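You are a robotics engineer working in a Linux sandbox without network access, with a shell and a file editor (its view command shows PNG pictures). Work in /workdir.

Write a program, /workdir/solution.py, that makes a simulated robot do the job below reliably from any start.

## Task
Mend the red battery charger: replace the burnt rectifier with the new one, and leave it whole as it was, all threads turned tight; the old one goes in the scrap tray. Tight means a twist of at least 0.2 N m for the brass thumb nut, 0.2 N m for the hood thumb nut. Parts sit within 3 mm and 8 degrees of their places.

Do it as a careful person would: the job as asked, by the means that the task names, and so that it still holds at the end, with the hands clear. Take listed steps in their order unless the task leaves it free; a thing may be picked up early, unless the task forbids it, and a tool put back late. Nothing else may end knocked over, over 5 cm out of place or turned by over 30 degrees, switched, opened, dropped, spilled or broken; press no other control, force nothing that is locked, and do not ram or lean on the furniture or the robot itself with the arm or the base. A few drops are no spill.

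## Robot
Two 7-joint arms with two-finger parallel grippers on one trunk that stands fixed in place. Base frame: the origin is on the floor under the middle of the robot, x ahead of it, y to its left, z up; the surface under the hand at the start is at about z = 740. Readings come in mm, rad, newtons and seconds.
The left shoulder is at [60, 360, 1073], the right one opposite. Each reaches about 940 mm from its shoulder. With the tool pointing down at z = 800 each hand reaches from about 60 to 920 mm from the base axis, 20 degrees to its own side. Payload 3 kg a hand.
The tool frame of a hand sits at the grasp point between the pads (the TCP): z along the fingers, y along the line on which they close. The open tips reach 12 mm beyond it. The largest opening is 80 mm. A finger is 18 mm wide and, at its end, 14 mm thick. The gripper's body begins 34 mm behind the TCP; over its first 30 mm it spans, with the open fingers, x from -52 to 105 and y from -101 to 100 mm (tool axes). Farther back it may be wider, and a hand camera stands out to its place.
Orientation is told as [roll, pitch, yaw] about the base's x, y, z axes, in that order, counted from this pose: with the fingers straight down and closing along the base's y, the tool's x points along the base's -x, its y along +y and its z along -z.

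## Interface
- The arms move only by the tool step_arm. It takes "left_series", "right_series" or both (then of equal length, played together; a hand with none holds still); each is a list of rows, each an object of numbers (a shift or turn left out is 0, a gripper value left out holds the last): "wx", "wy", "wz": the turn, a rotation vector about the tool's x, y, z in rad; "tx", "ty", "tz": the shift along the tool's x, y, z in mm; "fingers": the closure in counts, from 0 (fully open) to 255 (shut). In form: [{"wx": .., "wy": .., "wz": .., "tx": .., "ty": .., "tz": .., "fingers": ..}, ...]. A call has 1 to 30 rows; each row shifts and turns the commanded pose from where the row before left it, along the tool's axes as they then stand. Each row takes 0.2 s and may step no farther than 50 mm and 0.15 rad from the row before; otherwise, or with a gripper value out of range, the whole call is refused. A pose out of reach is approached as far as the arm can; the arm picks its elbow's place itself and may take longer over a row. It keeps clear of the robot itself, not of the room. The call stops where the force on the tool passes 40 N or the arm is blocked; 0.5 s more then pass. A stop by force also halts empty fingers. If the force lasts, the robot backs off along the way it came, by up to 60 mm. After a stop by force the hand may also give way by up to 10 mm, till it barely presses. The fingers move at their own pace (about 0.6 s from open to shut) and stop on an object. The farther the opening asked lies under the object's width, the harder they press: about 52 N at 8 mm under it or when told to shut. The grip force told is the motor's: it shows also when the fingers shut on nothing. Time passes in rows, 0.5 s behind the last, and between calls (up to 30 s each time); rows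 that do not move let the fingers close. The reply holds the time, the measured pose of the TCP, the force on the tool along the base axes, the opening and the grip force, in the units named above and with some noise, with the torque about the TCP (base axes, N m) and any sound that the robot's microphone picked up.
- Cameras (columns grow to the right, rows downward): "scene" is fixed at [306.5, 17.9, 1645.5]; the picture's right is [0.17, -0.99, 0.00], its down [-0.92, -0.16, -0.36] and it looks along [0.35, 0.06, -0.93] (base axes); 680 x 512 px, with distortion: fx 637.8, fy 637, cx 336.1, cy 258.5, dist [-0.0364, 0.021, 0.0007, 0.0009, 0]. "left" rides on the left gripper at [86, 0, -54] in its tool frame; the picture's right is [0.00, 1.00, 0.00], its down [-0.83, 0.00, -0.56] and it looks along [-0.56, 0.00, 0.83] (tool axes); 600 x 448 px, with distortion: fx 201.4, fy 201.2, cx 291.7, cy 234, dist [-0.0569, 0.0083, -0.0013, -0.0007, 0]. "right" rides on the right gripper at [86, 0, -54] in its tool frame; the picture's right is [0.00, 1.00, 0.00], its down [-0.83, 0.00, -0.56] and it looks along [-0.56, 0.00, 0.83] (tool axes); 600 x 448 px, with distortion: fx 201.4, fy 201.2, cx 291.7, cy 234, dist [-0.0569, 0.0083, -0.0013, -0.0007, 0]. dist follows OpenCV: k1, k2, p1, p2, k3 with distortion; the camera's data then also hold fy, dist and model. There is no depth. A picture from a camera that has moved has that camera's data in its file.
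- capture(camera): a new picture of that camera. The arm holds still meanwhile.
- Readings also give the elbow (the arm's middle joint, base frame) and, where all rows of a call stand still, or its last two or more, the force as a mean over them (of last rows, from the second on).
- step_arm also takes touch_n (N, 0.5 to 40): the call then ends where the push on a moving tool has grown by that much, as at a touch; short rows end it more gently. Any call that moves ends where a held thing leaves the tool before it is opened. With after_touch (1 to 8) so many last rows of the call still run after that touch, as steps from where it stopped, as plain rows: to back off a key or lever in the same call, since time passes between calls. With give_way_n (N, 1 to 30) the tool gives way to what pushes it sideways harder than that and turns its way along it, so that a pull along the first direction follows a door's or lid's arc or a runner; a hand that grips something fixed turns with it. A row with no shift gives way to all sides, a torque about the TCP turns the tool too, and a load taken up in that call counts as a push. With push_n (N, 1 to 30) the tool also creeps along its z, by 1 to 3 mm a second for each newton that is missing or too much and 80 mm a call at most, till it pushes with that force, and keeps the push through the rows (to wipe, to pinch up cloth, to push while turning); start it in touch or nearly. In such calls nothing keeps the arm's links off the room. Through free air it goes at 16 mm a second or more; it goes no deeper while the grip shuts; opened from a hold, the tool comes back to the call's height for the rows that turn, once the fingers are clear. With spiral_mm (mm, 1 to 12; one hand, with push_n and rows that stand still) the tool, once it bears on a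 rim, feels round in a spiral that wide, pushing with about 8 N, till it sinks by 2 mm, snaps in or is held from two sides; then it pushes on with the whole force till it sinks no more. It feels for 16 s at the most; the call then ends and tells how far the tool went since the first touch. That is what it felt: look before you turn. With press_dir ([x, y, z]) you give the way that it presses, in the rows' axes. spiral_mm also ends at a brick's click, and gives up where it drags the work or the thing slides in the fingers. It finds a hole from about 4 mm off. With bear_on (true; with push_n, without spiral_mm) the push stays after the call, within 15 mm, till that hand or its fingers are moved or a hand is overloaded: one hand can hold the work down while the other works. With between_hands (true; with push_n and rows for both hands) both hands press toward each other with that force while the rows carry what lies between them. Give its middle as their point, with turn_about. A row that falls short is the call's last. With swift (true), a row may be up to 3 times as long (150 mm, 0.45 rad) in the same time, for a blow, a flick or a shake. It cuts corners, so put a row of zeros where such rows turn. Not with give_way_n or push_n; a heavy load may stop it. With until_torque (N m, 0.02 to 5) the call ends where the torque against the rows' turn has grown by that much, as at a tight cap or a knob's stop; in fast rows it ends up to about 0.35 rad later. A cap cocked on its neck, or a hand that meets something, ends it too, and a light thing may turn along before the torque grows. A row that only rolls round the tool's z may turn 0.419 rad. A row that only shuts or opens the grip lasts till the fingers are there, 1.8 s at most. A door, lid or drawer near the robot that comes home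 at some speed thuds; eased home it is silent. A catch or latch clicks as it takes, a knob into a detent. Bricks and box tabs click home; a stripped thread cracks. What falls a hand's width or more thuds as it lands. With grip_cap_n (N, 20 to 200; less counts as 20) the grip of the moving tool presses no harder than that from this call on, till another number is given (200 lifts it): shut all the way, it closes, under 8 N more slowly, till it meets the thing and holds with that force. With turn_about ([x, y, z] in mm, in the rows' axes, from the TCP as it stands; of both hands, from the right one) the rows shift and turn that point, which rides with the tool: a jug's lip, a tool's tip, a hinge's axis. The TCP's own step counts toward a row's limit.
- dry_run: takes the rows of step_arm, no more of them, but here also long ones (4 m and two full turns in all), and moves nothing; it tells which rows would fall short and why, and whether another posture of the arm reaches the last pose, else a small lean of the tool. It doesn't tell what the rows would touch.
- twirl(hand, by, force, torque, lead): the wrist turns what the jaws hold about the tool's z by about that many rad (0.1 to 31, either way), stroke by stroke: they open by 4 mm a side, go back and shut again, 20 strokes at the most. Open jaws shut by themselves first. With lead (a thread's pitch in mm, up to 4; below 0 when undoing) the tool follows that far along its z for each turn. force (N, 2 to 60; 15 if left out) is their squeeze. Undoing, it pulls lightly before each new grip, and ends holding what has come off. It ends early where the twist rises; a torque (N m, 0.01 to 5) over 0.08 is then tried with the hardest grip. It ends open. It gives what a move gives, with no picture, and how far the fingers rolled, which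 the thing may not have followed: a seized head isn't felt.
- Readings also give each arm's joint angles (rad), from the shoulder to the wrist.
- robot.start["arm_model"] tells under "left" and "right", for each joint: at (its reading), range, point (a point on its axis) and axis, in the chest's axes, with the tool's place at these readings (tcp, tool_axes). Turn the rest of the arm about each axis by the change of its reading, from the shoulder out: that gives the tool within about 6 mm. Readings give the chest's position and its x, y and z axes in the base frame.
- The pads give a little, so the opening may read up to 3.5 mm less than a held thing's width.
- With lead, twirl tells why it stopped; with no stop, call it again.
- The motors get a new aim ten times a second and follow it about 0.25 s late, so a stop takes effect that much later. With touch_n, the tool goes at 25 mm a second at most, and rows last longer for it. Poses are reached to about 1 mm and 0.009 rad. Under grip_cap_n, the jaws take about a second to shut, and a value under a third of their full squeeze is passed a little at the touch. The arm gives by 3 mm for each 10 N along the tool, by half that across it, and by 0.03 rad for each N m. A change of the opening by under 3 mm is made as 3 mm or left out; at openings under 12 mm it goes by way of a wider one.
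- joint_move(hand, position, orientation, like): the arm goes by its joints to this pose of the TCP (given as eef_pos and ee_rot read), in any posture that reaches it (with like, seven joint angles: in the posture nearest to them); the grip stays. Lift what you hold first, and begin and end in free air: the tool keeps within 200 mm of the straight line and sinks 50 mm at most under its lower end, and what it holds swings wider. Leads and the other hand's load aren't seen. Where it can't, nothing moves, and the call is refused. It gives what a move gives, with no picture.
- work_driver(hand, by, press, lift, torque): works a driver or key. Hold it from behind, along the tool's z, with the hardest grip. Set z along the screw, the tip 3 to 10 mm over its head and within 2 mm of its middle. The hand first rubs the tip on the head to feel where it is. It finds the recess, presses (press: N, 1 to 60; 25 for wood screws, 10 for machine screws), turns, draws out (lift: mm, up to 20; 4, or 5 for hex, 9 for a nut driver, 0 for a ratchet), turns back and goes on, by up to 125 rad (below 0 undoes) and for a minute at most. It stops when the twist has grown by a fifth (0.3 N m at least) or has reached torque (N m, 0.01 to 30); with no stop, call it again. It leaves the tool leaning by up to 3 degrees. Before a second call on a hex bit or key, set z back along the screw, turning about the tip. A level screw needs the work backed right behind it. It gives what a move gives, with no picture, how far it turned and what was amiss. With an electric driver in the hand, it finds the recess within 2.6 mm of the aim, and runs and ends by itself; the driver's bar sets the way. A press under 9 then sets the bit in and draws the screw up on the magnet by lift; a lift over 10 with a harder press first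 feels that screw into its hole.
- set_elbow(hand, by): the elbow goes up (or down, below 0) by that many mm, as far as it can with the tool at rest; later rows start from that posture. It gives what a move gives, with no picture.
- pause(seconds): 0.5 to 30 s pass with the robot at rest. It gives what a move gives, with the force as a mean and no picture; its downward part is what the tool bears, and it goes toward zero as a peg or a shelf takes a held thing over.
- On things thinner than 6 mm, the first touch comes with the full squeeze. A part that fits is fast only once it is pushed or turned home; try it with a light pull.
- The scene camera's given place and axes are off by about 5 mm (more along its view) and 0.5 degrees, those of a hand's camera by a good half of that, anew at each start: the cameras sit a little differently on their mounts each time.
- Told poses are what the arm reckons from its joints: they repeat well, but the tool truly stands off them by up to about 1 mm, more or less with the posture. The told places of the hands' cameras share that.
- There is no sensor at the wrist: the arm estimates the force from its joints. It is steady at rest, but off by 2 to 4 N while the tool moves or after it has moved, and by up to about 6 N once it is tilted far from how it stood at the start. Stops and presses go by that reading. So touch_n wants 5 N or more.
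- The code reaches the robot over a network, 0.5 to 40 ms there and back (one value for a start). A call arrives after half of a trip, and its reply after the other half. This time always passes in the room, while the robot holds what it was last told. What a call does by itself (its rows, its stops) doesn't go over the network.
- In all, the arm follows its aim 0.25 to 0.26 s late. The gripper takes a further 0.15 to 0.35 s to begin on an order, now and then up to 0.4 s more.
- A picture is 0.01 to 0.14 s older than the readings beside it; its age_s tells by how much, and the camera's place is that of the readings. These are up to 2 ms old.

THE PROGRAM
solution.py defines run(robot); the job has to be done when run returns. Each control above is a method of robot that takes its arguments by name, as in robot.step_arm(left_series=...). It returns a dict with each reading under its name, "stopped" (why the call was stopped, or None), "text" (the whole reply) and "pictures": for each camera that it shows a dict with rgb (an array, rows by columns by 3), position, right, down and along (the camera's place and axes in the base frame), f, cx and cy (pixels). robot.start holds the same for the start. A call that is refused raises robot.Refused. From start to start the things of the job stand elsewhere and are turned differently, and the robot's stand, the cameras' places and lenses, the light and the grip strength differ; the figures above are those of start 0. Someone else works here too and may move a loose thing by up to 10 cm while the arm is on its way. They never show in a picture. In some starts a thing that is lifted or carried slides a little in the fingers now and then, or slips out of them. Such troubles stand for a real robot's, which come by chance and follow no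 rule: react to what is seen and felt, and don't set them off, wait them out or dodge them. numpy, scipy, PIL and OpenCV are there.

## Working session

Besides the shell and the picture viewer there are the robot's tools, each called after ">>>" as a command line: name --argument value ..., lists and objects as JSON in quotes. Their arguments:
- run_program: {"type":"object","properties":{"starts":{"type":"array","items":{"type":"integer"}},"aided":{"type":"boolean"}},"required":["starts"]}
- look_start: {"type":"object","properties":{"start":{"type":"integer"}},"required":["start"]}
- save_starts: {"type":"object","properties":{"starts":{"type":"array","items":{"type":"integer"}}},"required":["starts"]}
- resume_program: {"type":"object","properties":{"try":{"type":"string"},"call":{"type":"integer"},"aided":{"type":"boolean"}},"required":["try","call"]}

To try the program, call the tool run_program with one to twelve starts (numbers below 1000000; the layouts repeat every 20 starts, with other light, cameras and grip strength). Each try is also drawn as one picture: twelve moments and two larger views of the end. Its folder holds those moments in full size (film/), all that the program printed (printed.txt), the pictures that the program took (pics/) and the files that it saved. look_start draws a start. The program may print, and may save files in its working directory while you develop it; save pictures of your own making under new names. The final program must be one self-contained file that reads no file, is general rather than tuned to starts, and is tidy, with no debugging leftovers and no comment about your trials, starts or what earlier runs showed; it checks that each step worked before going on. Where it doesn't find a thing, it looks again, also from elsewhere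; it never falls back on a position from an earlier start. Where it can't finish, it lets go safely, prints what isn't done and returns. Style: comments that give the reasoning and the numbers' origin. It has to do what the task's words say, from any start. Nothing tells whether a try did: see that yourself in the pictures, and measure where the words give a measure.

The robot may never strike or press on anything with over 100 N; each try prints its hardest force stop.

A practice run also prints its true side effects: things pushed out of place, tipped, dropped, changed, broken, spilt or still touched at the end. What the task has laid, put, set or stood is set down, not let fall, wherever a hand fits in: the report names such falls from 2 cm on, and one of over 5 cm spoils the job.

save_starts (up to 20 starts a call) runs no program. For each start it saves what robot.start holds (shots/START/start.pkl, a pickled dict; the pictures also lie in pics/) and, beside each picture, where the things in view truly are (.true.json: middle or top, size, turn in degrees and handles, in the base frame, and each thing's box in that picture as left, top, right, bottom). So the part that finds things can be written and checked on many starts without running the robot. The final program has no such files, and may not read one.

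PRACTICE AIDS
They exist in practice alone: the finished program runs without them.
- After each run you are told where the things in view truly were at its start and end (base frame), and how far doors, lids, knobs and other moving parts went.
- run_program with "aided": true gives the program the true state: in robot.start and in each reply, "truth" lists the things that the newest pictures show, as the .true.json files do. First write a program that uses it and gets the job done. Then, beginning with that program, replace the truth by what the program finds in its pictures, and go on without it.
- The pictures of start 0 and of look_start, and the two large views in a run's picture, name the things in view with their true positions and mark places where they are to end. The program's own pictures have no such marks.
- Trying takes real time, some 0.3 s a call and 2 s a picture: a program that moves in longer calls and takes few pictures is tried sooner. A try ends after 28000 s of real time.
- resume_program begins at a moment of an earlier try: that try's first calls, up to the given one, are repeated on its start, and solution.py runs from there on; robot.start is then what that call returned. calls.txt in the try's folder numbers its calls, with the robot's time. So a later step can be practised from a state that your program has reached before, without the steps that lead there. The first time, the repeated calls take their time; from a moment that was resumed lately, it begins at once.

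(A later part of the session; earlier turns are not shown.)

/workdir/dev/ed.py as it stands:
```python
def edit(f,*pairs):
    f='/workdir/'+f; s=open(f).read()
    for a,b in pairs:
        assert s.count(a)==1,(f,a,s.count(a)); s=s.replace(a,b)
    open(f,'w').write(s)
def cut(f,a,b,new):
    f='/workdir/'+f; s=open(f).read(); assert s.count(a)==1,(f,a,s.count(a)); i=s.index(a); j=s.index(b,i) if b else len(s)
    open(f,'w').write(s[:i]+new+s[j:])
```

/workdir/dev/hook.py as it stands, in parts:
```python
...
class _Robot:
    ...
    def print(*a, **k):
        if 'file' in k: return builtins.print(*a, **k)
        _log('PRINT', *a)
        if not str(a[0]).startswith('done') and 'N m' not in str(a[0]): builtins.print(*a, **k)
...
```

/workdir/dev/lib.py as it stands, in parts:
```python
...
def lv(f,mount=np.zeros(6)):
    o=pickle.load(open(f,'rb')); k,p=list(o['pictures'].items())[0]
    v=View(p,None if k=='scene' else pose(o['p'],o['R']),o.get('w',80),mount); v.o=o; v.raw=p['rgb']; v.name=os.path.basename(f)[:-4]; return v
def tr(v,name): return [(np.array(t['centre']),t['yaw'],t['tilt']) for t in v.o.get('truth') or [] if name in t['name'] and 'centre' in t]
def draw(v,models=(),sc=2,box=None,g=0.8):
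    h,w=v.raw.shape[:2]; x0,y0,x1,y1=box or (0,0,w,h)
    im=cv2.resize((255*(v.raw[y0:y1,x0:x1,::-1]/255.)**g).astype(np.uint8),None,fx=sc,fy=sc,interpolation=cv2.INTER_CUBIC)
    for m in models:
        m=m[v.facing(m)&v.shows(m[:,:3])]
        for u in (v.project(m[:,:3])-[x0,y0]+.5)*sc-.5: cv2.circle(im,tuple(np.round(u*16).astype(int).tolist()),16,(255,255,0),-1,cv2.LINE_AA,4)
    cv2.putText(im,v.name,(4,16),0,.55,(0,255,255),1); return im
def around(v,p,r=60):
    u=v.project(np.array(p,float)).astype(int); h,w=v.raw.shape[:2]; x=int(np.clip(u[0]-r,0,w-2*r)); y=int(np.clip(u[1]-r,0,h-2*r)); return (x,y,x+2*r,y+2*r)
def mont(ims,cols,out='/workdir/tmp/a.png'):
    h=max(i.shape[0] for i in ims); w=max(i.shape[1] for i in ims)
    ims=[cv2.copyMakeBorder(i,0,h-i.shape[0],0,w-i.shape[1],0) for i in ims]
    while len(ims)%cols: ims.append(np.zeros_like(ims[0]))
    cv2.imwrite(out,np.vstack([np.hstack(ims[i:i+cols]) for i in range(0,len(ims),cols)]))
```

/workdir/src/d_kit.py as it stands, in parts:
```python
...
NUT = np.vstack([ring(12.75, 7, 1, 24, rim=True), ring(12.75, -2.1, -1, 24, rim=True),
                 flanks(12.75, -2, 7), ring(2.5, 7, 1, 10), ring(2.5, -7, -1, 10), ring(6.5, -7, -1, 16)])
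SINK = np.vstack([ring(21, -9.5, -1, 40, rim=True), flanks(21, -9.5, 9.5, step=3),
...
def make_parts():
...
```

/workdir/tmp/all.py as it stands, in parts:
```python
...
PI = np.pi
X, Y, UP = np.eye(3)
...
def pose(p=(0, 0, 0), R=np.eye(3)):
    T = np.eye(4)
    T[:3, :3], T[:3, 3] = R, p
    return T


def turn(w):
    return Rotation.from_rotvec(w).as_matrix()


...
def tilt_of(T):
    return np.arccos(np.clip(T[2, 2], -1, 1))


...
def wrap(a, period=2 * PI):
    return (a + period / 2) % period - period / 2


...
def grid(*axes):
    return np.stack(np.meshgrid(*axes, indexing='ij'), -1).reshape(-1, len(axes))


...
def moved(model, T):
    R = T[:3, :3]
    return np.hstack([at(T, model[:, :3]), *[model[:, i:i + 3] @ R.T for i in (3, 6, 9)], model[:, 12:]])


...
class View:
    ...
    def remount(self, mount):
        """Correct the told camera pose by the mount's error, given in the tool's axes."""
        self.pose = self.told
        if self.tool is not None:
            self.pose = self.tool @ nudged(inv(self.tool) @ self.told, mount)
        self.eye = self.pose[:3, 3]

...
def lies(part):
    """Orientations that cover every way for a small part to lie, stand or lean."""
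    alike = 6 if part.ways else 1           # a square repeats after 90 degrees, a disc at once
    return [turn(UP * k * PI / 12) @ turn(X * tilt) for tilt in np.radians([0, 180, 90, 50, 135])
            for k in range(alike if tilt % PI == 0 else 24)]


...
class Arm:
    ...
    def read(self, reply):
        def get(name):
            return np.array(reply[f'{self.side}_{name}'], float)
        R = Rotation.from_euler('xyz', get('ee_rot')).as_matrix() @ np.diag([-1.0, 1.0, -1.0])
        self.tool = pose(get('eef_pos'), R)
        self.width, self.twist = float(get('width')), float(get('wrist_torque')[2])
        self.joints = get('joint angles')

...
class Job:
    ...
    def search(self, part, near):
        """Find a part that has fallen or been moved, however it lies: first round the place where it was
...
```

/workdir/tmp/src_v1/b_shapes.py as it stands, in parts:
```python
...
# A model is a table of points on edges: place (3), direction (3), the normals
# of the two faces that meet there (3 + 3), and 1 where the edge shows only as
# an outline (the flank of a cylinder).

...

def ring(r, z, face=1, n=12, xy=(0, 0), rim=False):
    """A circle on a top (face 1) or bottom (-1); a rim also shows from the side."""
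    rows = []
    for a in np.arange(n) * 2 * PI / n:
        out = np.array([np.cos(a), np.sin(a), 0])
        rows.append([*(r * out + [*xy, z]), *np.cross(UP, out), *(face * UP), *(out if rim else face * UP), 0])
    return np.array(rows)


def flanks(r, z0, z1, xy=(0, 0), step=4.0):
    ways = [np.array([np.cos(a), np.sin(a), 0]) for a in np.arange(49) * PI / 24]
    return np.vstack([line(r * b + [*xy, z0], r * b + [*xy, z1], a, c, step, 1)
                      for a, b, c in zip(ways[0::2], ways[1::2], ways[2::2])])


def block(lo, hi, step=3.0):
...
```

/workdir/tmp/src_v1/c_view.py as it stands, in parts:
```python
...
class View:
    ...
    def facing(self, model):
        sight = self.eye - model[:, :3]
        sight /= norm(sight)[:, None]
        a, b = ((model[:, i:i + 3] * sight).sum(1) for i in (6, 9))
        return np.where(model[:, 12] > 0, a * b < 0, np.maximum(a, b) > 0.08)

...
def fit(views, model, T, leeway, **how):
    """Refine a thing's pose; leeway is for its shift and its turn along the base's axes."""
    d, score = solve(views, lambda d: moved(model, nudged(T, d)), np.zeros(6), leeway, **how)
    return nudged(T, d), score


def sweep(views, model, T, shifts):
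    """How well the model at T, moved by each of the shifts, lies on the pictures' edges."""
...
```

```bash
cd /workdir && sed -n 401,780p src/g_job.py; cat src/z_run.py; cat dev/sl.sh dev/lib.py dev/ed.py dev/x2.py
```

```text
                        continue
                    if not self.take(part, *options[misses // 2 % len(options)]):
                        misses += 1
                        continue
                if put(part):
                    return
            except Dropped:
                print(f'the {part.name} slipped out of the fingers')
                near = (self.arm.tool @ part.grip)[:3, 3]
                self.arm.load = part.grip = None
                self.arm.run([jaws(part.span + 12)])
                self.search(part, near)
        raise Stuck(f'the {part.name} would not go into its place')

    def grips(self, part, for_seat):
        """Ways to take an upright part from above, the best first: an arm and a tool pose."""
        if tilt_of(part.pose) > (0.7 if part is self.hood else 0.13):
            return []
        frame = part.pose if part is self.hood else flat(part.pose[:3, 3], yaw_of(part.pose))
        inside = part in (self.sink, self.old, self.new) and norm(at(inv(self.charger), frame[:3, 3])[:2] - STUD) < 5
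        if inside or part is self.hood:     # between the walls the fingers only fit across the charger
            yaws = np.array([-PI / 2, PI / 2]) + inside * (yaw_of(self.charger) - yaw_of(frame))
        else:
            yaws = np.arange(0, 2 * PI - 0.01, PI / 2 if part.ways else PI / 6)
        options, ground = [], self.ground(part, 3)
        for arm, yaw in product(self.arms, yaws):
            tool = frame @ down(UP * part.hold, yaw)
            gap, unknown = (0, 0) if inside else ground.clearance(tool, part.span + 12)
            if arm.reaches(tool) and gap > -1.5:
                seats = self.seatings(arm, part, inv(tool) @ frame) if for_seat else [tool]
                swing = min([abs(arm.unwound(T) - arm.unwound(tool)) for T in seats], default=20)
                cost = swing + 20 * unknown + 4 * (arm is not self.worker)
                options.append((cost + 0.2 * abs(arm.unwound(tool) - np.mean(arm.yaws(tool[:3, 3]))), arm, tool))
        return [o[1:] for o in sorted(options, key=lambda o: o[0])]

    def hover(self, part, tool, gap):
        """The tool raised till its fingertips are that far above the part."""
        return pose(UP * (at(part.pose, part.hull)[:, 2].max() + gap - at(tool, FINGER)[:, 2].min())) @ tool

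    def take(self, part, arm, tool):
        self.use(arm)
        opening = part.span + (24 if part is self.hood else 12)
        if part.seated:
            view = self.approach(self.hover(part, tool, 34), opening)
        else:
            self.travel(self.hover(part, tool, 34), opening)
            view = arm.look()
        if tilt_of(part.pose) < 0.13:
            T, score = self.recognise(part, [view], part.pose, 8)
            if score > SEEN:
                tool = down(at(T, UP * part.hold), yaw_of(tool) + wrap(yaw_of(T) - yaw_of(part.pose), PI / 2))
                part.pose = T
            elif not part.checked:
                self.search(part, part.pose[:3, 3])
                return False
        return self.close_on(part, tool, opening, part.span, part.span)

    def close_on(self, part, tool, opening, least, most):
        """Go down round the part and grip it; it has to prove as wide as it should be."""
        arm = self.arm
        part.checked = False
        arm.settle(self.hover(part, tool, 4))
        if arm.lower(tool[2, 3]) < 3:
            arm.grip(least, FIRM if part is self.hood else GENTLE)
            if least - 4 < arm.width < most + 4:
                self.hold(part)
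                return True
            arm.run([jaws(opening)])
        arm.shift(UP * 45, 10)
        return False

    def odd_grips(self, part):
        """Ways to take a small part however it lies, each with the pitch at which to set it down again.
        Pitching turns the part by up to 80 degrees, from which it settles on its next face; so the
        best ways stand it up from its side, or lay it on its side from its back."""
        axes, core = part.pose[:3, :3], at(part.pose, UP * part.core)
        hull = at(part.pose, part.hull) - core
        square = min(axes.T[:2], key=lambda a: abs(a[2])) if part.ways else axes[:, 2]
        ground, options = self.ground(part, 2), []
        for yaw in np.arctan2(square[1], square[0]) + np.arange(24) * PI / 12:
            across = turn(UP * yaw) @ Y
            cosines, side = np.abs(across @ axes), hull @ across
            askew = np.arccos(min(1, max(*cosines, 0 if part.ways else norm(cosines[:2]))))
            middle = core + across * (side.max() + side.min()) / 2
            for pitch, x, z, spare in product(PITCHES, (0, 3, -3, 6, -6), (2, 6, 9, 11), (12, 7)):
                tool = down(middle, yaw, pitch) @ pose((-x, 0, -z))
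                opening = np.ptp(side) + spare
                gap, unknown = ground.clearance(tool, opening)
                if gap < 0.7:
                    continue
                grip = inv(tool) @ part.pose
                cost = 2 / min(9 - abs(x), 12 - z) + 2 * askew + 0.3 * abs(pitch) + 20 * unknown + 4 / spare + 0.4 / gap
                ends = []
                for end in PITCHES if askew < 0.12 else [pitch]:    # an askew part turns as the fingers shut
                    T = down((0, 0, 0), 0, end)
                    fall = at(T @ grip, part.hull)[:, 2].min() - at(T, hand_points(opening))[:, 2].min()
                    face, lean = round(tilt_of(T @ grip) / (PI / 2)), abs(wrap(tilt_of(T @ grip), PI / 2))
                    ends.append((4 * face + 3 * lean + 20 * max(lean - 0.33, 0) + 0.7 * max(fall + 1, 0), end))
                options.append((cost + min(ends)[0], tool, opening, min(ends)[1]))
        return sorted(options, key=lambda o: o[0])

    def rescue(self, part, skip):
        """Take a part that has fallen over or lies in a corner, and put it on the open table, turned as
        far toward upright as the hand can. Ways that were tried in vain are skipped."""
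        options = [] if part is self.hood else self.odd_grips(part)
        different = {(round(yaw_of(tool), 2), round(tool[2, 2], 2)): (tool, *rest) for _, tool, *rest in options[::-1]}
        ways = [different[k] for k in dict.fromkeys((round(yaw_of(o[1]), 2), round(o[1][2, 2], 2)) for o in options)]
        for (tool, opening, end), arm in product(ways[skip:] + ways[:skip], (self.arm, self.other())):
            if not arm.reaches(tool):
                continue
            self.use(arm)
            grip = inv(tool) @ part.pose
            spots = islice(self.free_spots(part, grip, tool, end, room=100), 4)
            spot = next((T for T in spots if arm.could_visit([tool, T], self.table + CARRY)), None)
            if spot is None:
                continue
            self.travel(self.hover(part, tool, 30), opening)
            T, score = fit([arm.look()], part.model, part.pose, [1.5, 1.5, 0, 0, 0, 0.03])
            if score > SEEN:
                part.pose, tool = T, T @ inv(grip)
            if not self.close_on(part, tool, opening, 10, opening - 5):
                self.search(part, part.pose[:3, 3])
                return False
            self.set_down(part, spot)
            self.search(part, part.pose[:3, 3])
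            return True
        raise Stuck(f'the {part.name} lies where the fingers cannot get at it')

    def hold(self, part):
        part.grip = inv(self.arm.tool) @ part.pose
        part.grip[1, 3] = 0                 # the fingers centre it
        self.arm.load = part

    def lift(self, part):
        """Draw the part straight up, gently while it is on its stud or pins."""
        if part.pose is not None:
            part.pose, part.seated = None, False
            self.arm.shift(UP * 18, 6, grip_cap_n=FIRM if part is self.hood else GENTLE)

    def let_go(self, part):
        arm = self.arm
        part.pose, part.grip, arm.load = arm.tool @ part.grip, None, None
        arm.run([jaws(arm.width + 12)])
        arm.shift(UP * 45, 15)

    def set_down(self, part, tool):
        """Lower the part till it stands; a slide in the fingers makes that come early."""
        self.lift(part)
        self.travel(pose(UP * 25) @ tool)
        if self.arm.lower(tool[2, 3], 6) > 20:
            raise Stuck(f'something is in the way of the {part.name}')
        z = (tool @ part.grip)[2, 3]
        self.let_go(part)
        part.pose = flat((*part.pose[:2, 3], z), yaw_of(part.pose))

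    def park(self, part, arms=None):
        self.set_down(part, self.free_spot(part, level(part.grip), arms))
        self.confirm(part)
        return True

    def scrap(self, part):
        if self.tray is None:
            raise Stuck('the scrap tray was not found')
        arm = self.arm
        self.lift(part)
        for _ in range(3):
            p = self.tray[:3, 3] + UP * (TRAY_FLOOR - TRAY_RIM - part.foot + part.hold)
            tools = [down(p, yaw) for yaw in arm.yaw + np.arange(0, 2 * PI, PI / 12)]
            ground = self.ground(part, 1)
            tools = [T for T in tools if arm.reaches(T) and ground.clearance(T, part.span + 10)[0] > 0]
            if not tools:
                raise Stuck('the hand does not fit at the scrap tray')
            tool = min(tools, key=lambda T: abs(arm.unwound(T) - arm.yaw) + 20 * ground.clearance(T, 44)[1])
            self.travel(pose(UP * 75) @ tool)
            if self.find_tray([arm.look()], p, 110) and norm(self.tray[:2, 3] - p[:2]) < 4:
                break
        self.set_down(part, tool)
        self.confirm(part)
        return self.in_tray(part)

    def in_tray(self, part):
        return np.all(np.abs(at(inv(self.tray), part.pose[:3, 3]) + 8 * UP) < (30, 40, 12))

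    def stroke(self, arm, nut):
        """The lower of the two yaws, half a turn apart, between which a nut is worked. Beside the
        handle the fingers have to open along its end, 0.62 rad off the charger's axes."""
        low, high = arm.yaws(at(self.charger, nut.seat))
        start = (low + high - PI) / 2
        if nut in self.nuts:
            start += wrap(yaw_of(self.charger) - 0.62 - start, PI)
        return float(np.clip(start, low + 0.02, high - PI - 0.02))

    def seatings(self, arm, part, grip):
        """The tool poses from which this arm can put the part, held so, on its seat."""
        seat = self.charger @ pose(part.seat)
        if part.ways:
            tools = [seat @ inv(grip)]
        else:
            yaws = np.array([-PI / 2, PI / 2]) + yaw_of(seat) if part is self.sink else self.stroke(arm, part) + np.array([0, PI])
            tools = [pose(seat[:3, 3] - at(down((0, 0, 0), yaw), grip[:3, 3])) @ down((0, 0, 0), yaw) for yaw in yaws]
        if part is self.new:
            tools = [T for T in tools if abs(np.sin(yaw_of(T) - yaw_of(seat))) > 0.9]
        tools = [T for T in tools if arm.reaches(T)]
        return sorted(tools, key=lambda T: abs(arm.unwound(T) - arm.yaw))

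    def mount(self, part):
        """Put a part on its stud or studs, and feel and see that it has gone all the way down."""
        arm = self.arm
        if not self.seatings(arm, part, level(part.grip)):
            return not self.park(part, self.arms)
        rest = part.seat[2] + THREAD * (part.model is NUT)  # a nut stays on the start of its thread
        tip = POST_TIP if part in (*self.nuts, self.hood) else STUD_TIP
        mouth = part.foot if part.ways != 4 else -6         # where the stud enters
        above = tip - mouth - part.seat[2]                  # from the seat up to where it does
        self.lift(part)
        tool = self.seatings(arm, part, level(part.grip))[0]
        if part is self.hood:                               # it hides the chassis
            self.travel(pose(UP * (above + 12)) @ tool)
            view = arm.look()
        else:
            view = self.approach(pose(UP * (above + 22)) @ tool)
        leans = self.check_grip(part, view) > 0.09
        tools = self.seatings(arm, part, level(part.grip) if part is not self.hood else part.grip)
        if leans or not tools:
            return not self.park(part, self.arms)
        z = tools[0][2, 3] + rest - part.seat[2]
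        arm.settle(pose(UP * (above + 4)) @ tools[0])
        for _ in range(3):
            left = arm.lower(z, 6)
            if left < 4.5:
                break
            arm.run([{}] * 3, push_n=8, spiral_mm=4)
        if not -4 < left < 4.5:
            arm.rise(tools[0][2, 3] + above + 12, 8)
            self.park(part)
            self.refind_charger()
            return False
        self.let_go(part)
        seat = self.charger @ pose((*part.seat[:2], rest))
        part.pose = flat(seat[:3, 3], yaw_of(part.pose))
        part.seated = self.confirm(part) and (not part.ways or angle_between(part.pose, seat) < 0.14)
        return part.seated

    # ------------------------------------------------------------ threads

    def centre_on(self, nut, yaw, raised):
        """Bring the open fingers round a nut that sits so far above its seat, and shut them. Gives the
        tool's pose for a nut that is home, or None if the nut isn't there."""
        arm = self.arm
        for _ in range(3):
            view = self.approach(down(at(self.charger, nut.seat + UP * (raised + nut.hold + 42)), yaw), nut.span + 11)
            T = self.charger @ pose(nut.seat + UP * raised)
            seen, score = self.recognise(nut, [view], T, 5)
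            tool = down(at(seen if score > SEEN else T, UP * (nut.hold - raised)), yaw)
            arm.settle(pose(UP * (raised + 15)) @ tool)
            if arm.lower(tool[2, 3] + raised) < 2.5:
                arm.grip(nut.span, FIRM)
                if abs(arm.width - nut.span) < 4:
                    return tool
                arm.run([jaws(nut.span + 11)])
            arm.shift(UP * 20, 10)
        return None

    def new_grip(self, nut, tool, yaw):
        """Open, turn back to that yaw and grip again at the tool's place. The fingers' backs clear
        the handle only if the hand goes up by 12 mm for the way back."""
        arm = self.arm
        up = arm.path(down(tool[:3, 3] + 12 * UP, arm.yaw), 40)
        arm.run([jaws(nut.span + 11)] + up + rolls(yaw - arm.yaw) + [{'tz': 6.0}] * 2 + [jaws(arm.empty)])

    def comes_along(self):
        """Pull by 2 mm: a free nut follows, one on its thread holds the hand back."""
        arm = self.arm
        z = arm.tool[2, 3]
        arm.run([{'tz': -2.0}, {}])
        return arm.tool[2, 3] - z > 1.1

    def undo(self, nut):
        self.use(self.worker)
        arm = self.arm
        low = self.stroke(arm, nut)
        home = self.centre_on(nut, low, 0)
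        for stroke in range(1, 31):
            if home is None or abs(arm.width - nut.span) > 4:
                raise Stuck(f'the {nut.name} is not between the fingers')
            raised = min(stroke * PITCH / 2, THREAD)
            arm.run(rolls(PI))
            if raised > THREAD / 2 and self.comes_along():
                nut.pose = flat(arm.tool[:3, 3] - UP * nut.hold, yaw_of(arm.tool))
                self.hold(nut)
                return
            self.new_grip(nut, pose(UP * raised) @ home, low)
        raise Stuck(f'the {nut.name} does not come off')

    def fasten(self, nut):
        for _ in range(3):
            self.bring(nut, self.mount)
            raised = self.tighten(nut)
            if raised is None:
                self.search(nut, at(self.charger, nut.seat))
            elif raised < THREAD / 2:
                nut.pose, nut.seated = self.charger @ pose(nut.seat), True
                return
            else:                           # tight too soon: it has jammed
                self.undo(nut)
        raise Stuck(f'the {nut.name} does not get tight on its seat')

    def tighten(self, nut):
        """Screw a nut down till it is tight. Gives how much of the thread was left by the count of
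        turns, or None if it did not get tight."""
        self.use(self.worker)
        arm = self.arm
        low = self.stroke(arm, nut)
        home = self.centre_on(nut, low + PI, THREAD)
        if home is None:
            return None
        raised, idle, twists = THREAD, [0.1], [0, 0]
        for _ in range(36):
            caught = raised < THREAD
            if not caught:
                arm.run([{'tz': 1.5}])      # about 5 N, for the thread to catch
            far = raised > 2 * PITCH
            stopped = arm.run(rolls(-PI, 0.41 if far else 0.2), until_torque=0.32 if far else 0.24)
            if stopped or arm.twist - np.median(idle) > 0.25:
                twists.append(self.snug(np.median(idle), low))
                if twists[-1] > TIGHT or sorted(twists)[-2] > 0.75 * TIGHT:
                    break
            else:
                idle.append(arm.twist)
            if not caught:
                arm.run([{'tz': -1.5}])
                caught = not self.comes_along()
                if not caught:
                    arm.run([{'tz': 2.0}])
            raised = max(raised - caught * (low + PI - arm.yaw) * PITCH / (2 * PI), 0)
            self.new_grip(nut, pose(UP * raised) @ home, low + PI)
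        else:
            raised = None
        arm.run([jaws(nut.span + 11)])
        arm.shift(UP * 45, 15)
        print(f'{nut.name}: turned with up to {max(twists):.2f} N m')
        return raised

    def snug(self, idle, low):
        """Turn on in small steps and give the highest twist, as a mean of four readings; single
        ones scatter by 0.07 N m. Pads that slip over a corner of the nut bite again within 0.8 rad."""
        arm, readings, best = self.arm, [], 0.0
        while arm.yaw > low - 0.2 and len(readings) < 24 and best < TIGHT:
            arm.run(rolls(-0.04) + [{}])
            readings.append(arm.twist - idle)
            if len(readings) >= 4:
                best = max(best, np.mean(readings[-4:]))
                if best < 0.15:
                    break
        return best

    def give_up(self, why):
        """Set down what is in the hand, let go and get clear."""
        print(f'stopped: {why}')
        print('not done:', '; '.join(step[0] for step in self.steps()[self.done:]))
        arm = self.arm
        if arm is None:
            return
        troubles = (Stuck, Dropped, self.robot.Refused)
        with suppress(*troubles):
            if arm.load:
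                self.set_down(arm.load, self.free_spot(arm.load, level(arm.load.grip)))
        with suppress(*troubles):
            if arm.load:                    # no way to a free spot: down on whatever is below
                arm.lower(self.table + 12)
        arm.load = None
        with suppress(*troubles):
            arm.run([jaws(arm.width + 11)])
            self.rest(arm)


def run(robot):
    job = Job(robot)
    try:
        job.mend()
    except (Stuck, robot.Refused) as why:
        job.give_up(why)
#!/bin/bash
# short log
grep -v '   \. [rl] \|comes_along = False\|PRINT done\|LOOK\|every row is in' $1/log.txt | cut -c1-${2:-150}
import sys,pickle,glob,os
_src=''.join(open(f).read() for f in sorted(glob.glob('/workdir/src/[a-y]_*.py')))
exec(compile(_src,'/workdir/tmp/all.py','exec'))
open('/workdir/tmp/all.py','w').write(_src)
np.set_printoptions(precision=2,suppress=True,linewidth=170)
def lv(f,mount=np.zeros(6)):
    o=pickle.load(open(f,'rb')); k,p=list(o['pictures'].items())[0]
    v=View(p,None if k=='scene' else pose(o['p'],o['R']),o.get('w',80),mount); v.o=o; v.raw=p['rgb']; v.name=os.path.basename(f)[:-4]; return v
def tr(v,name): return [(np.array(t['centre']),t['yaw'],t['tilt']) for t in v.o.get('truth') or [] if name in t['name'] and 'centre' in t]
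def draw(v,models=(),sc=2,box=None,g=0.8):
    h,w=v.raw.shape[:2]; x0,y0,x1,y1=box or (0,0,w,h)
    im=cv2.resize((255*(v.raw[y0:y1,x0:x1,::-1]/255.)**g).astype(np.uint8),None,fx=sc,fy=sc,interpolation=cv2.INTER_CUBIC)
    for m in models:
        m=m[v.facing(m)&v.shows(m[:,:3])]
        for u in (v.project(m[:,:3])-[x0,y0]+.5)*sc-.5: cv2.circle(im,tuple(np.round(u*16).astype(int).tolist()),16,(255,255,0),-1,cv2.LINE_AA,4)
    cv2.putText(im,v.name,(4,16),0,.55,(0,255,255),1); return im
def around(v,p,r=60):
    u=v.project(np.array(p,float)).astype(int); h,w=v.raw.shape[:2]; x=int(np.clip(u[0]-r,0,w-2*r)); y=int(np.clip(u[1]-r,0,h-2*r)); return (x,y,x+2*r,y+2*r)
def mont(ims,cols,out='/workdir/tmp/a.png'):
    h=max(i.shape[0] for i in ims); w=max(i.shape[1] for i in ims)
    ims=[cv2.copyMakeBorder(i,0,h-i.shape[0],0,w-i.shape[1],0) for i in ims]
    while len(ims)%cols: ims.append(np.zeros_like(ims[0]))
    cv2.imwrite(out,np.vstack([np.hstack(ims[i:i+cols]) for i in range(0,len(ims),cols)]))
def edit(f,*pairs):
    f='/workdir/'+f; s=open(f).read()
    for a,b in pairs:
        assert s.count(a)==1,(f,a,s.count(a)); s=s.replace(a,b)
    open(f,'w').write(s)
def cut(f,a,b,new):
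    f='/workdir/'+f; s=open(f).read(); assert s.count(a)==1,(f,a,s.count(a)); i=s.index(a); j=s.index(b,i) if b else len(s)
    open(f,'w').write(s[:i]+new+s[j:])
def _x(job):
    job.use(job.arms[1])
    for part in (job.sink, job.nuts[1], job.new, job.brass):
        # turn it over twice by dead reckoning, with pictures
        k=0
        while k<2:
            arm=job.arm
            core=at(part.pose,UP*part.core); ground=job.ground(part,2)
            best=None
            yaws=yaw_of(part.pose)+np.arange(4)*PI/2 if part.ways else np.arange(12)*PI/6
            if k: yaws=[yaw_of(job.last)]
            for yaw,x,z in product(yaws,(0,3,6),(2,6,9)):
                tool=down(core,yaw,np.radians(-28))@pose((-x,0,-z))
                gap,unk=ground.clearance(tool,part.span+12)
                grip=inv(tool)@part.pose; T=down((0,0,0),0,np.radians(52))
                fall=at(T@grip,part.hull)[:,2].min()-at(T,hand_points(40))[:,2].min()
                c=2/min(9-abs(x),12-z)+.7*max(fall+1,0)+20*unk+.1*abs(arm.unwound(tool)-.5)
                if gap>.7 and arm.reaches(tool) and (best is None or c<best[0]): best=(c,tool,grip,x,z,fall)
            if best is None: print('no way',part.name); break
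            c,tool,grip,x,z,fall=best
            print(part.name,k,'x z fall',x,z,round(fall,1))
            spot=next(T for T in islice(job.free_spots(part,grip,tool,np.radians(52),room=100),40) if arm.could_visit([tool,T],job.table+CARRY))
            job.travel(job.hover(part,tool,30),part.span+12); arm.look()
            if not job.close_on(part,tool,part.span+12,10,part.span): print('missed'); break
            try: job.set_down(part,spot); job.last=spot
            except Dropped:
                near=(arm.tool@part.grip)[:3,3]; arm.load=part.grip=None; arm.run([jaws(60)]); job.search(part,near); continue
            k+=1
            p=(spot@grip)[:3,3]; R=turn(UP*yaw_of(spot))@turn(Y*np.radians(10))@turn(-UP*yaw_of(spot))@(spot@grip)[:3,:3]
            R2=turn(UP*yaw_of(spot))@turn(-Y*np.radians(10))@turn(-UP*yaw_of(spot))@(spot@grip)[:3,:3]
            R=max((R,R2),key=lambda R:tilt_of(R))
            pred=pose((*p[:2],job.table-(part.hull@R[2]).min()),R)
            _log('PRED',_f(pred))
            job.view_of(p,50,yaw_of(spot)+PI/2)
            views=job.views_round(p,CARRY,30)
            g=job.ground(part)
            T,score=locate(views,part,job.floors(part,g,p,20),g)
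            part.pose=pred
            if score>.25 and angle_between(T,pred)<9: part.pose=pose(T[:3,3]*[1,1,0]+pred[:3,3]*UP,R)
        for n in range(4):
            if tilt_of(part.pose)<.1: break
            try: job.rescue(part,0)
            except Dropped:
                near=(job.arm.tool@part.grip)[:3,3]; job.arm.load=part.grip=None; job.arm.run([jaws(60)]); job.search(part,near)
            except Stuck as e: print(e); break
def EXTRA(job): Job.mend=_x
```

```bash
cd /workdir && dev/sl.sh runs/023_start32 170 | grep -v dry_run | grep -E "locate|truth|PRED|rescue" | head -70
```

```text
[ 269  500.1] PRED [ 400.3 -193.6  761.5] y-60.0 t90.0
[ 288  524.9] < locate ([ 402.8 -197.3  760.8] y29.8 t90.0, 0.63) views 4 1 s
[ 288  524.9]     truth heat sink [403.0, -197.0, 761.0] -60.0 90
[ 307  555.0] PRED [ 401.2 -195.2  750. ] y-45.1 t180.0
[ 324  572.6] < locate ([ 400.1 -194.2  749.2] y176.6 t180.0, 0.69) views 4 1 s
[ 324  572.6] > rescue heat sink 0
[ 352  613.7] < locate ([ 394.  -201.3  760.9] y-140.4 t90.0, 0.59) views 4 1 s
[ 352  613.7]     truth heat sink [394.0, -202.0, 761.0] -51.0 90
[ 352  613.7] < rescue heat sink = True 
[ 352  613.7] > rescue heat sink 0
[ 379  646.0] < locate ([ 385.8 -190.7  761. ] y-139.8 t90.0, 0.58) views 4 1 s
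[ 379  646.0]     truth heat sink [386.0, -191.0, 761.0] -50.0 90
[ 379  646.0] > rescue heat sink 0
[ 409  684.5] < locate ([ 379.2 -183.9  750.2] y-2.0 t0.0, 0.68) views 4 1 s
[ 409  684.5]     truth heat sink [379.0, -184.0, 749.0] -5.0 0
[ 409  684.5] < rescue heat sink = True 
[ 428  713.6] PRED [364.  -89.3 753.2] y180.0 t90.0
[ 445  731.8] < locate ([365.3 -88.8 752. ] y90.9 t90.0, 0.42) views 4 1 s
[ 445  731.8]     truth hood thumb nut [366.0, -89.0, 752.0] 1.0 90
[ 464  764.2] PRED [ 363.6 -306.8  747.5] y-144.1 t180.0
[ 480  781.9] < locate ([ 360.6 -305.3  747.4] y179.5 t180.0, 0.59) views 4 1 s
[ 480  781.9] > rescue hood nut 0
[ 511  814.0] < locate ([ 360.6 -305.1  747.6] y179.8 t180.0, 0.58) views 4 1 s
[ 511  814.0] < rescue hood nut = False 
[ 511  814.0] > rescue hood nut 0
[ 554  873.9] < locate ([ 353.6 -300.   752.1] y-117.8 t90.0, 0.44) views 4 1 s
[ 554  873.9]     truth hood thumb nut [353.0, -300.0, 752.0] -28.0 90
[ 554  873.9] < rescue hood nut = True 
[ 554  873.9] > rescue hood nut 0
[ 625  964.4] < locate ([ 328.6 -296.2  746.9] y-0.2 t0.0, 0.70) views 4 1 s
[ 625  964.4]     truth hood thumb nut [329.0, -297.0, 747.0] -5.0 0
[ 625  964.4] < rescue hood nut = True 
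[ 645  994.5] PRED [ 454.4 -289.3  756.4] y119.2 t90.0
[ 662 1016.5] < locate ([ 452.1 -287.5  755.6] y-90.8 t90.0, 0.39) views 4 1 s
[ 662 1016.5]     truth new rectifier [457.0, -288.0, 756.0] 90.0 90
[ 680 1048.6] PRED [ 433.6 -292.2  746.5] y0.1 t180.0
[ 697 1066.6] < locate ([ 433.8 -289.7  745.5] y-90.1 t180.0, 0.62) views 4 1 s
[ 697 1066.6] > rescue new rectifier 0
[ 731 1116.4] < locate ([ 438.9 -288.2  755.9] y90.8 t90.0, 0.42) views 4 1 s
[ 731 1116.4]     truth new rectifier [434.0, -288.0, 756.0] -89.0 90
[ 731 1116.4] < locate ([ 438.8 -280.4  755.9] y90.8 t90.0, 0.21) views 4 1 s
[ 731 1116.4]     truth new rectifier [434.0, -288.0, 756.0] -89.0 90
[ 731 1116.4] < locate ([ 428.9 -277.9  755.8] y179.4 t90.0, 0.15) views 4 1 s
[ 731 1116.4]     truth new rectifier [434.0, -288.0, 756.0] -89.0 90
[ 731 1116.4] < rescue new rectifier = True 
[ 731 1116.4] > rescue new rectifier 0
[ 766 1165.0] < locate ([ 432.1 -293.   754.8] y1.4 t0.0, 0.64) views 4 1 s
[ 766 1165.0]     truth new rectifier [432.0, -293.0, 750.0] 1.0 0
[ 766 1165.0] < rescue new rectifier = True 
```

```bash
cd /workdir && cat > tmp/t1.py <<'E'
exec(open('dev/lib.py').read())
ims=[]
for n,name in (('v0684','new rect'),('v0650','new rect'),('v0468','hood thumb'),('v0311','sink')):
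    v=lv('runs/023_start32/%s.pkl'%n); v.remount(v.o['mount'])
    t=[x for x in tr(v,name) if x[2]>10][0]; print(n,t)
    ims.append(draw(v,(),5,around(v,t[0],45)))
mont(ims,4)
E
python tmp/t1.py
```

```text
Traceback (most recent call last):
  File "/workdir/tmp/t1.py", line 5, in <module>
    t=[x for x in tr(v,name) if x[2]>10][0]; print(n,t)
      ~~~~~~~~~~~~~~~~~~~~~~~~~~~~~~~~~~^^^
IndexError: list index out of range
```

View /workdir/tmp/a.png

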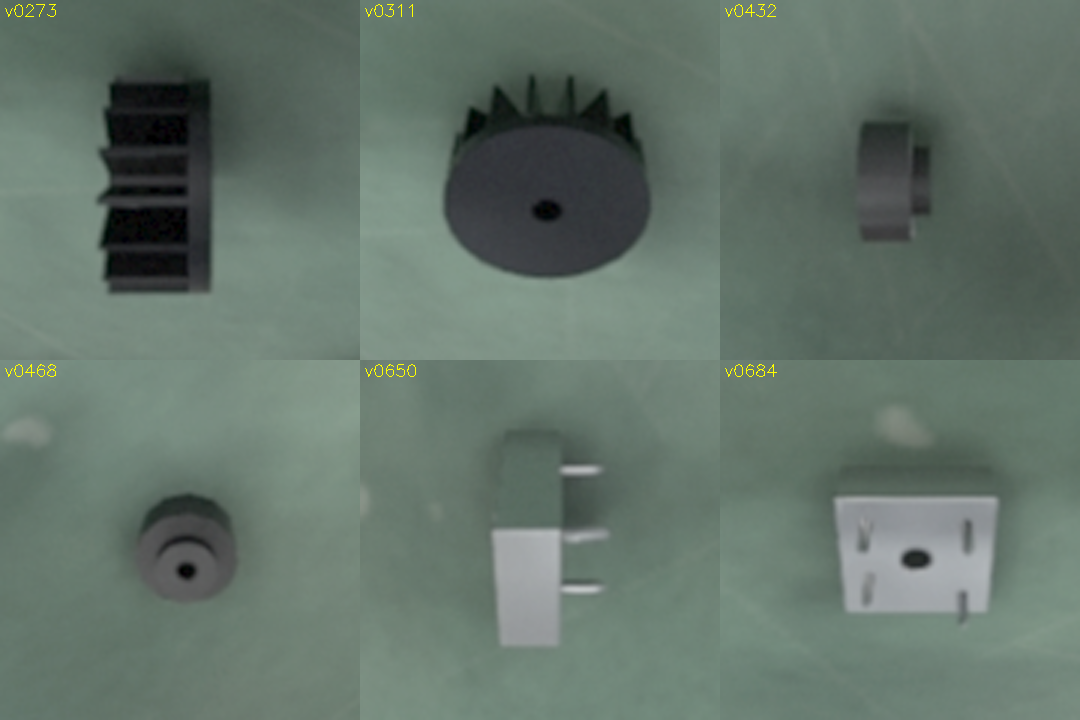

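```bash
cd /workdir && cat > tmp/t2.py <<'E'
exec(open('dev/lib.py').read())
import re
log=open('runs/023_start32/log.txt').read().split('\n')
looks=[]; sets=[]
for l in log:
    m=re.search(r'LOOK (v\d+)',l)
    if m: looks.append(m.group(1))
    m=re.search(r'< locate \(\[(.*?)\] y(\S+) t(\S+), (\S+)\)',l)
    if m and float(m.group(4))>.3: sets.append((looks[-4:],np.array(m.group(1).split(),float),float(m.group(2)),float(m.group(3))))
nuts,hood,brass,sink,old,new=make_parts()
for names,p,yaw,t in sets:
    n=int(names[-1][1:]); part=sink if n<420 else nuts[0] if n<630 else new
    if len(sys.argv)>1 and sys.argv[1] not in part.name: continue
    views=[lv('runs/023_start32/%s.pkl'%k) for k in names]
    for v in views: v.remount(v.o['mount'])
    floors=grid(np.arange(-12,12.1,2),np.arange(-12,12.1,2),(0,))+[p[0],p[1],740.5]
    res={}
    for R in lies(part):
        T=pose(-UP*(part.hull@R[2]).min(),R)
        sc=sweep(views,part.model[::2],T,floors); k=sc.argmax()
        T,s=fit(views,part.model,pose(floors[k])@T,[2,2,.5,0,0,.1])
        tt=round(np.degrees(tilt_of(T)))
        key=(tt, 'rev' if tt==90 and t==90 and abs(wrap(np.arctan2(T[1,2],T[0,2])-np.radians(yaw-90)))>1.5 else '')
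        res[key]=max(res.get(key,0),s)
    print(part.name,t,{'%d%s'%k:round(v,2) for k,v in res.items()})
E
python tmp/t2.py
python - <<'E'
exec(open('/workdir/dev/ed.py').read())
edit('src/b_shapes.py',("""# of the two faces that meet there (3 + 3), and 1 where the edge shows only as
# an outline (the flank of a cylinder).""","""# of the two faces that meet there (3 + 3), and 1 where the edge shows only as
# an outline (the flank of a cylinder), 2 where that is also hidden from above."""),
("def flanks(r, z0, z1, xy=(0, 0), step=4.0):","def flanks(r, z0, z1, xy=(0, 0), step=4.0, outline=1):"),("a, c, step, 1)","a, c, step, outline)"))
edit('src/c_view.py',("""        a, b = ((model[:, i:i + 3] * sight).sum(1) for i in (6, 9))
        return np.where(model[:, 12] > 0, a * b < 0, np.maximum(a, b) > 0.08)""","""        up, a, b = ((model[:, i:i + 3] * sight).sum(1) for i in (3, 6, 9))
        return np.where(model[:, 12] > 0, a * b < 0, np.maximum(a, b) > 0.08) & ((model[:, 12] < 2) | (up < 0.4))"""))
edit('src/d_kit.py',("""                 flanks(12.75, -2, 7), ring(2.5, 7, 1, 10), ring(2.5, -7, -1, 10), ring(6.5, -7, -1, 16)])""",
"""                 flanks(12.75, -2, 7), ring(2.5, 7, 1, 10), ring(2.4, -7, -1, 10),
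                 ring(7.5, -7, -1, 20), flanks(7.5, -7, -3, step=1, outline=2)])       # the collar below"""))
E
python tmp/t2.py nut
```

```text
heat sink 90.0 {'0': 0.16, '180': 0.18, '90': 0.63, '90rev': 0.45, '50': 0.19, '135': 0.25}
heat sink 180.0 {'0': 0.48, '180': 0.76, '90': 0.17, '50': 0.2, '135': 0.18}
heat sink 90.0 {'0': 0.15, '180': 0.19, '90rev': 0.39, '90': 0.58, '50': 0.23, '135': 0.26}
heat sink 90.0 {'0': 0.17, '180': 0.19, '90rev': 0.44, '90': 0.58, '50': 0.22, '135': 0.24}
heat sink 0.0 {'0': 0.69, '180': 0.38, '90': 0.17, '50': 0.16, '135': 0.17}
hood nut 90.0 {'0': 0.24, '180': 0.17, '90rev': 0.41, '90': 0.46, '50': 0.26, '135': 0.26}
hood nut 180.0 {'0': 0.29, '180': 0.59, '90': 0.2, '50': 0.21, '135': 0.2}
hood nut 180.0 {'0': 0.44, '180': 0.58, '90': 0.23, '50': 0.21, '135': 0.19}
hood nut 90.0 {'0': 0.24, '180': 0.18, '90rev': 0.44, '90': 0.49, '50': 0.27, '135': 0.28}
hood nut 0.0 {'0': 0.7, '180': 0.26, '90': 0.23, '50': 0.25, '135': 0.24}
new rectifier 90.0 {'0': 0.13, '180': 0.13, '90rev': 0.47, '90': 0.47, '50': 0.17, '135': 0.21}
new rectifier 180.0 {'0': 0.26, '180': 0.62, '90': 0.19, '50': 0.2, '135': 0.2}
new rectifier 90.0 {'0': 0.11, '180': 0.13, '90rev': 0.5, '90': 0.51, '50': 0.18, '135': 0.2}
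new rectifier 0.0 {'0': 0.66, '180': 0.14, '90': 0.22, '50': 0.19, '135': 0.26}
hood nut 90.0 {'0': 0.24, '180': 0.2, '90rev': 0.37, '90': 0.4, '50': 0.25, '135': 0.24}
hood nut 180.0 {'0': 0.29, '180': 0.55, '90': 0.21, '50': 0.21, '135': 0.19}
hood nut 180.0 {'0': 0.44, '180': 0.54, '90': 0.21, '50': 0.22, '135': 0.19}
hood nut 90.0 {'0': 0.24, '180': 0.16, '90rev': 0.39, '90': 0.43, '50': 0.26, '135': 0.25}
hood nut 0.0 {'0': 0.7, '180': 0.22, '90': 0.19, '50': 0.24, '135': 0.23}
```

```bash
cd /workdir && cat > tmp/t3.py <<'E'
exec(open('dev/lib.py').read())
nuts,hood,brass,sink,old,new=make_parts()
ims=[]
for names,part,p,yaw,t in ((['v0432'],nuts[0],(365.3,-88.8,752),90.9,90),(['v0650'],new,(452.1,-287.5,755.6),-90.8,90),(['v0684'],new,(433.8,-289.7,745.5),-90.1,180),(['v0468'],nuts[0],(360.6,-305.3,747.4),179.5,180)):
    v=lv('runs/023_start32/%s.pkl'%names[0]); v.remount(v.o['mount'])
    T=pose(p,turn(UP*np.radians(yaw))@turn(X*np.radians(t)))
    if t==180: T=pose(p,turn(UP*np.radians(yaw+180))@turn(X*np.radians(t)))
    T,s=fit([v],part.model,T,[1,1,.5,0,0,.05]); print(s,T[:3,3])
    ims.append(draw(v,[moved(part.model,T)],8,around(v,p,32 if part is new else 24)))
mont(ims,4)
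E
python tmp/t3.py
```

```text
0.38072502504643446 [365.15 -88.83 751.94]
0.5964360717302284 [ 451.87 -287.6   755.66]
0.5609708766108178 [ 433.54 -289.52  745.68]
0.5096062198940543 [ 360.12 -305.49  747.4 ]
```

View /workdir/tmp/a.png

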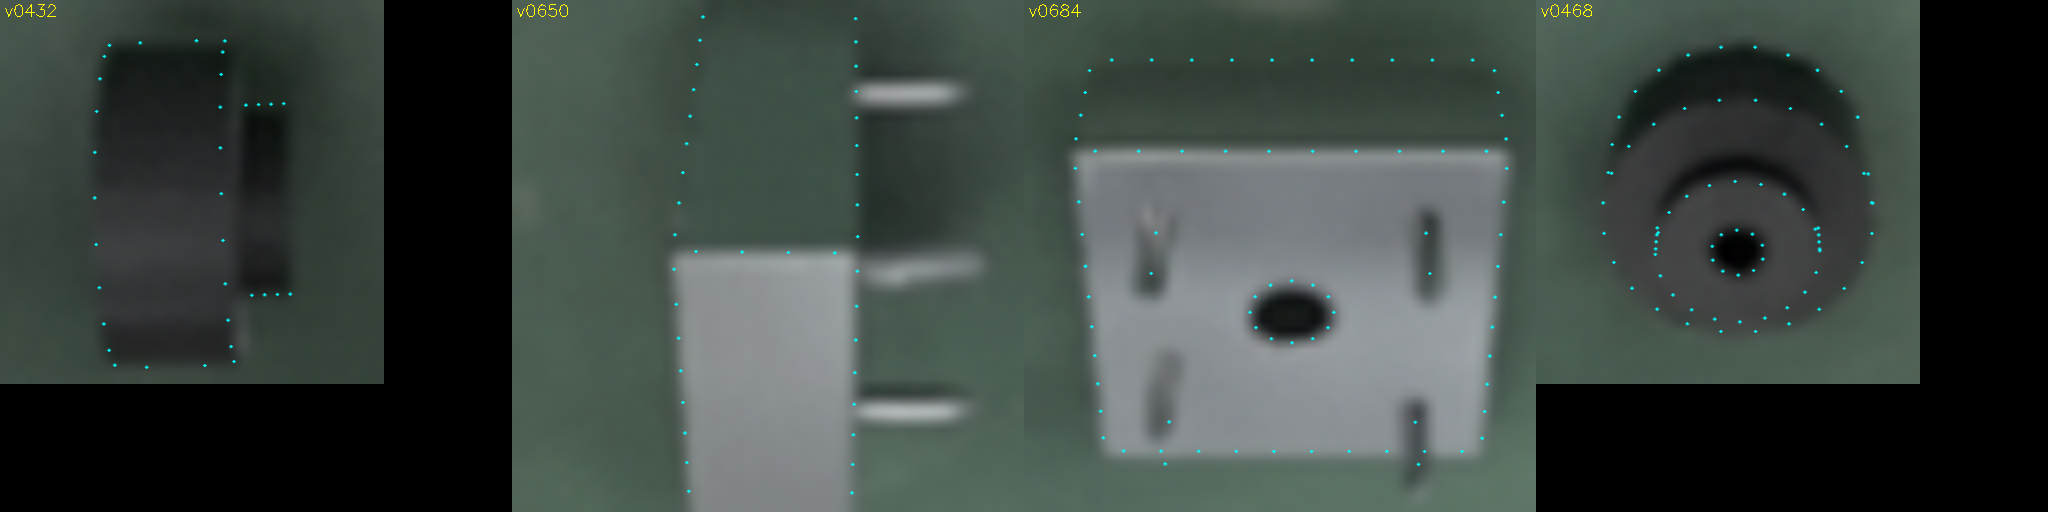

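```bash
cd /workdir && python - <<'E'
exec(open('/workdir/dev/ed.py').read())
cut('src/b_shapes.py','def ring(','def flanks','''def ring(r, z, face=1, n=12, xy=(0, 0), rim=0.0):
    """A circle on a top (face 1) or bottom (-1); as rim goes to 1, it also shows from the side."""
    rows = []
    for a in np.arange(n) * 2 * PI / n:
        out = np.array([np.cos(a), np.sin(a), 0])
        side = np.sin(rim * PI / 2) * out + np.cos(rim * PI / 2) * face * UP
        rows.append([*(r * out + [*xy, z]), *np.cross(UP, out), *(face * UP), *side, 0])
    return np.array(rows)


''')
cut('src/d_kit.py','NUT = ','HOOD = ','''NUT = np.vstack([ring(12.75, 7, 1, 24, rim=1), ring(12.75, -3, -1, 24, rim=1), flanks(12.75, -3, 7),
                 ring(2.5, 7, 1, 10), ring(2.4, -7, -1, 10),
                 ring(7.5, -7, -1, 20, rim=0.4), flanks(7.5, -7, -3, step=1, outline=2)])       # the collar below
SINK = np.vstack([ring(21, -9.5, -1, 40, rim=1), ring(21, -5.5, -1, 40, rim=0.4), flanks(21, -9.5, 9.5, step=3),
                  ring(3.1, 9.5), ring(8, 9.5), ring(3.1, -9.5, -1)])
DOT = np.array([-11.5, -11.5, 6.0])         # a rectifier's red dot, as it has to lie in the charger
RECTIFIER = np.vstack([block((-15.9, -15.9, -6), (15.9, 15.9, 6)), ring(3.3, 6), ring(3.3, -6, -1),
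                       ring(2.7, 6, n=8, xy=DOT[:2])]
                      + [flanks(0.9, -15, -7, p, 2.5, 2) for p in grid((-10.3, 10.3), (-10.3, 10.3))])     # the pins
''')
E
python tmp/t2.py; grep -n "rim=" src/*.py
```

```text
heat sink 90.0 {'0': 0.16, '180': 0.17, '90': 0.54, '90rev': 0.33, '50': 0.19, '135': 0.24}
heat sink 180.0 {'0': 0.48, '180': 0.55, '90': 0.16, '50': 0.2, '135': 0.19}
heat sink 90.0 {'0': 0.15, '180': 0.17, '90rev': 0.31, '90': 0.52, '50': 0.19, '135': 0.24}
heat sink 90.0 {'0': 0.17, '180': 0.19, '90rev': 0.36, '90': 0.5, '50': 0.21, '135': 0.25}
heat sink 0.0 {'0': 0.69, '180': 0.34, '90': 0.16, '50': 0.16, '135': 0.17}
hood nut 90.0 {'0': 0.23, '180': 0.19, '90rev': 0.38, '90': 0.43, '50': 0.24, '135': 0.22}
hood nut 180.0 {'0': 0.34, '180': 0.54, '90': 0.21, '50': 0.2, '135': 0.18}
hood nut 180.0 {'0': 0.39, '180': 0.53, '90': 0.2, '50': 0.2, '135': 0.19}
hood nut 90.0 {'0': 0.23, '180': 0.16, '90rev': 0.4, '90': 0.47, '50': 0.26, '135': 0.23}
hood nut 0.0 {'0': 0.69, '180': 0.31, '90': 0.18, '50': 0.24, '135': 0.22}
new rectifier 90.0 {'0': 0.13, '180': 0.11, '90rev': 0.38, '90': 0.45, '50': 0.16, '135': 0.19}
new rectifier 180.0 {'0': 0.26, '180': 0.6, '90': 0.18, '50': 0.24, '135': 0.19}
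new rectifier 90.0 {'0': 0.11, '180': 0.14, '90rev': 0.4, '90': 0.48, '50': 0.16, '135': 0.18}
new rectifier 0.0 {'0': 0.66, '180': 0.13, '90': 0.21, '50': 0.17, '135': 0.23}
src/b_shapes.py:15:def ring(r, z, face=1, n=12, xy=(0, 0), rim=0.0):
src/d_kit.py:22:NUT = np.vstack([ring(12.75, 7, 1, 24, rim=1), ring(12.75, -3, -1, 24, rim=1), flanks(12.75, -3, 7),
src/d_kit.py:24:                 ring(7.5, -7, -1, 20, rim=0.4), flanks(7.5, -7, -3, step=1, outline=2)])       # the collar below
src/d_kit.py:25:SINK = np.vstack([ring(21, -9.5, -1, 40, rim=1), ring(21, -5.5, -1, 40, rim=0.4), flanks(21, -9.5, 9.5, step=3),
```

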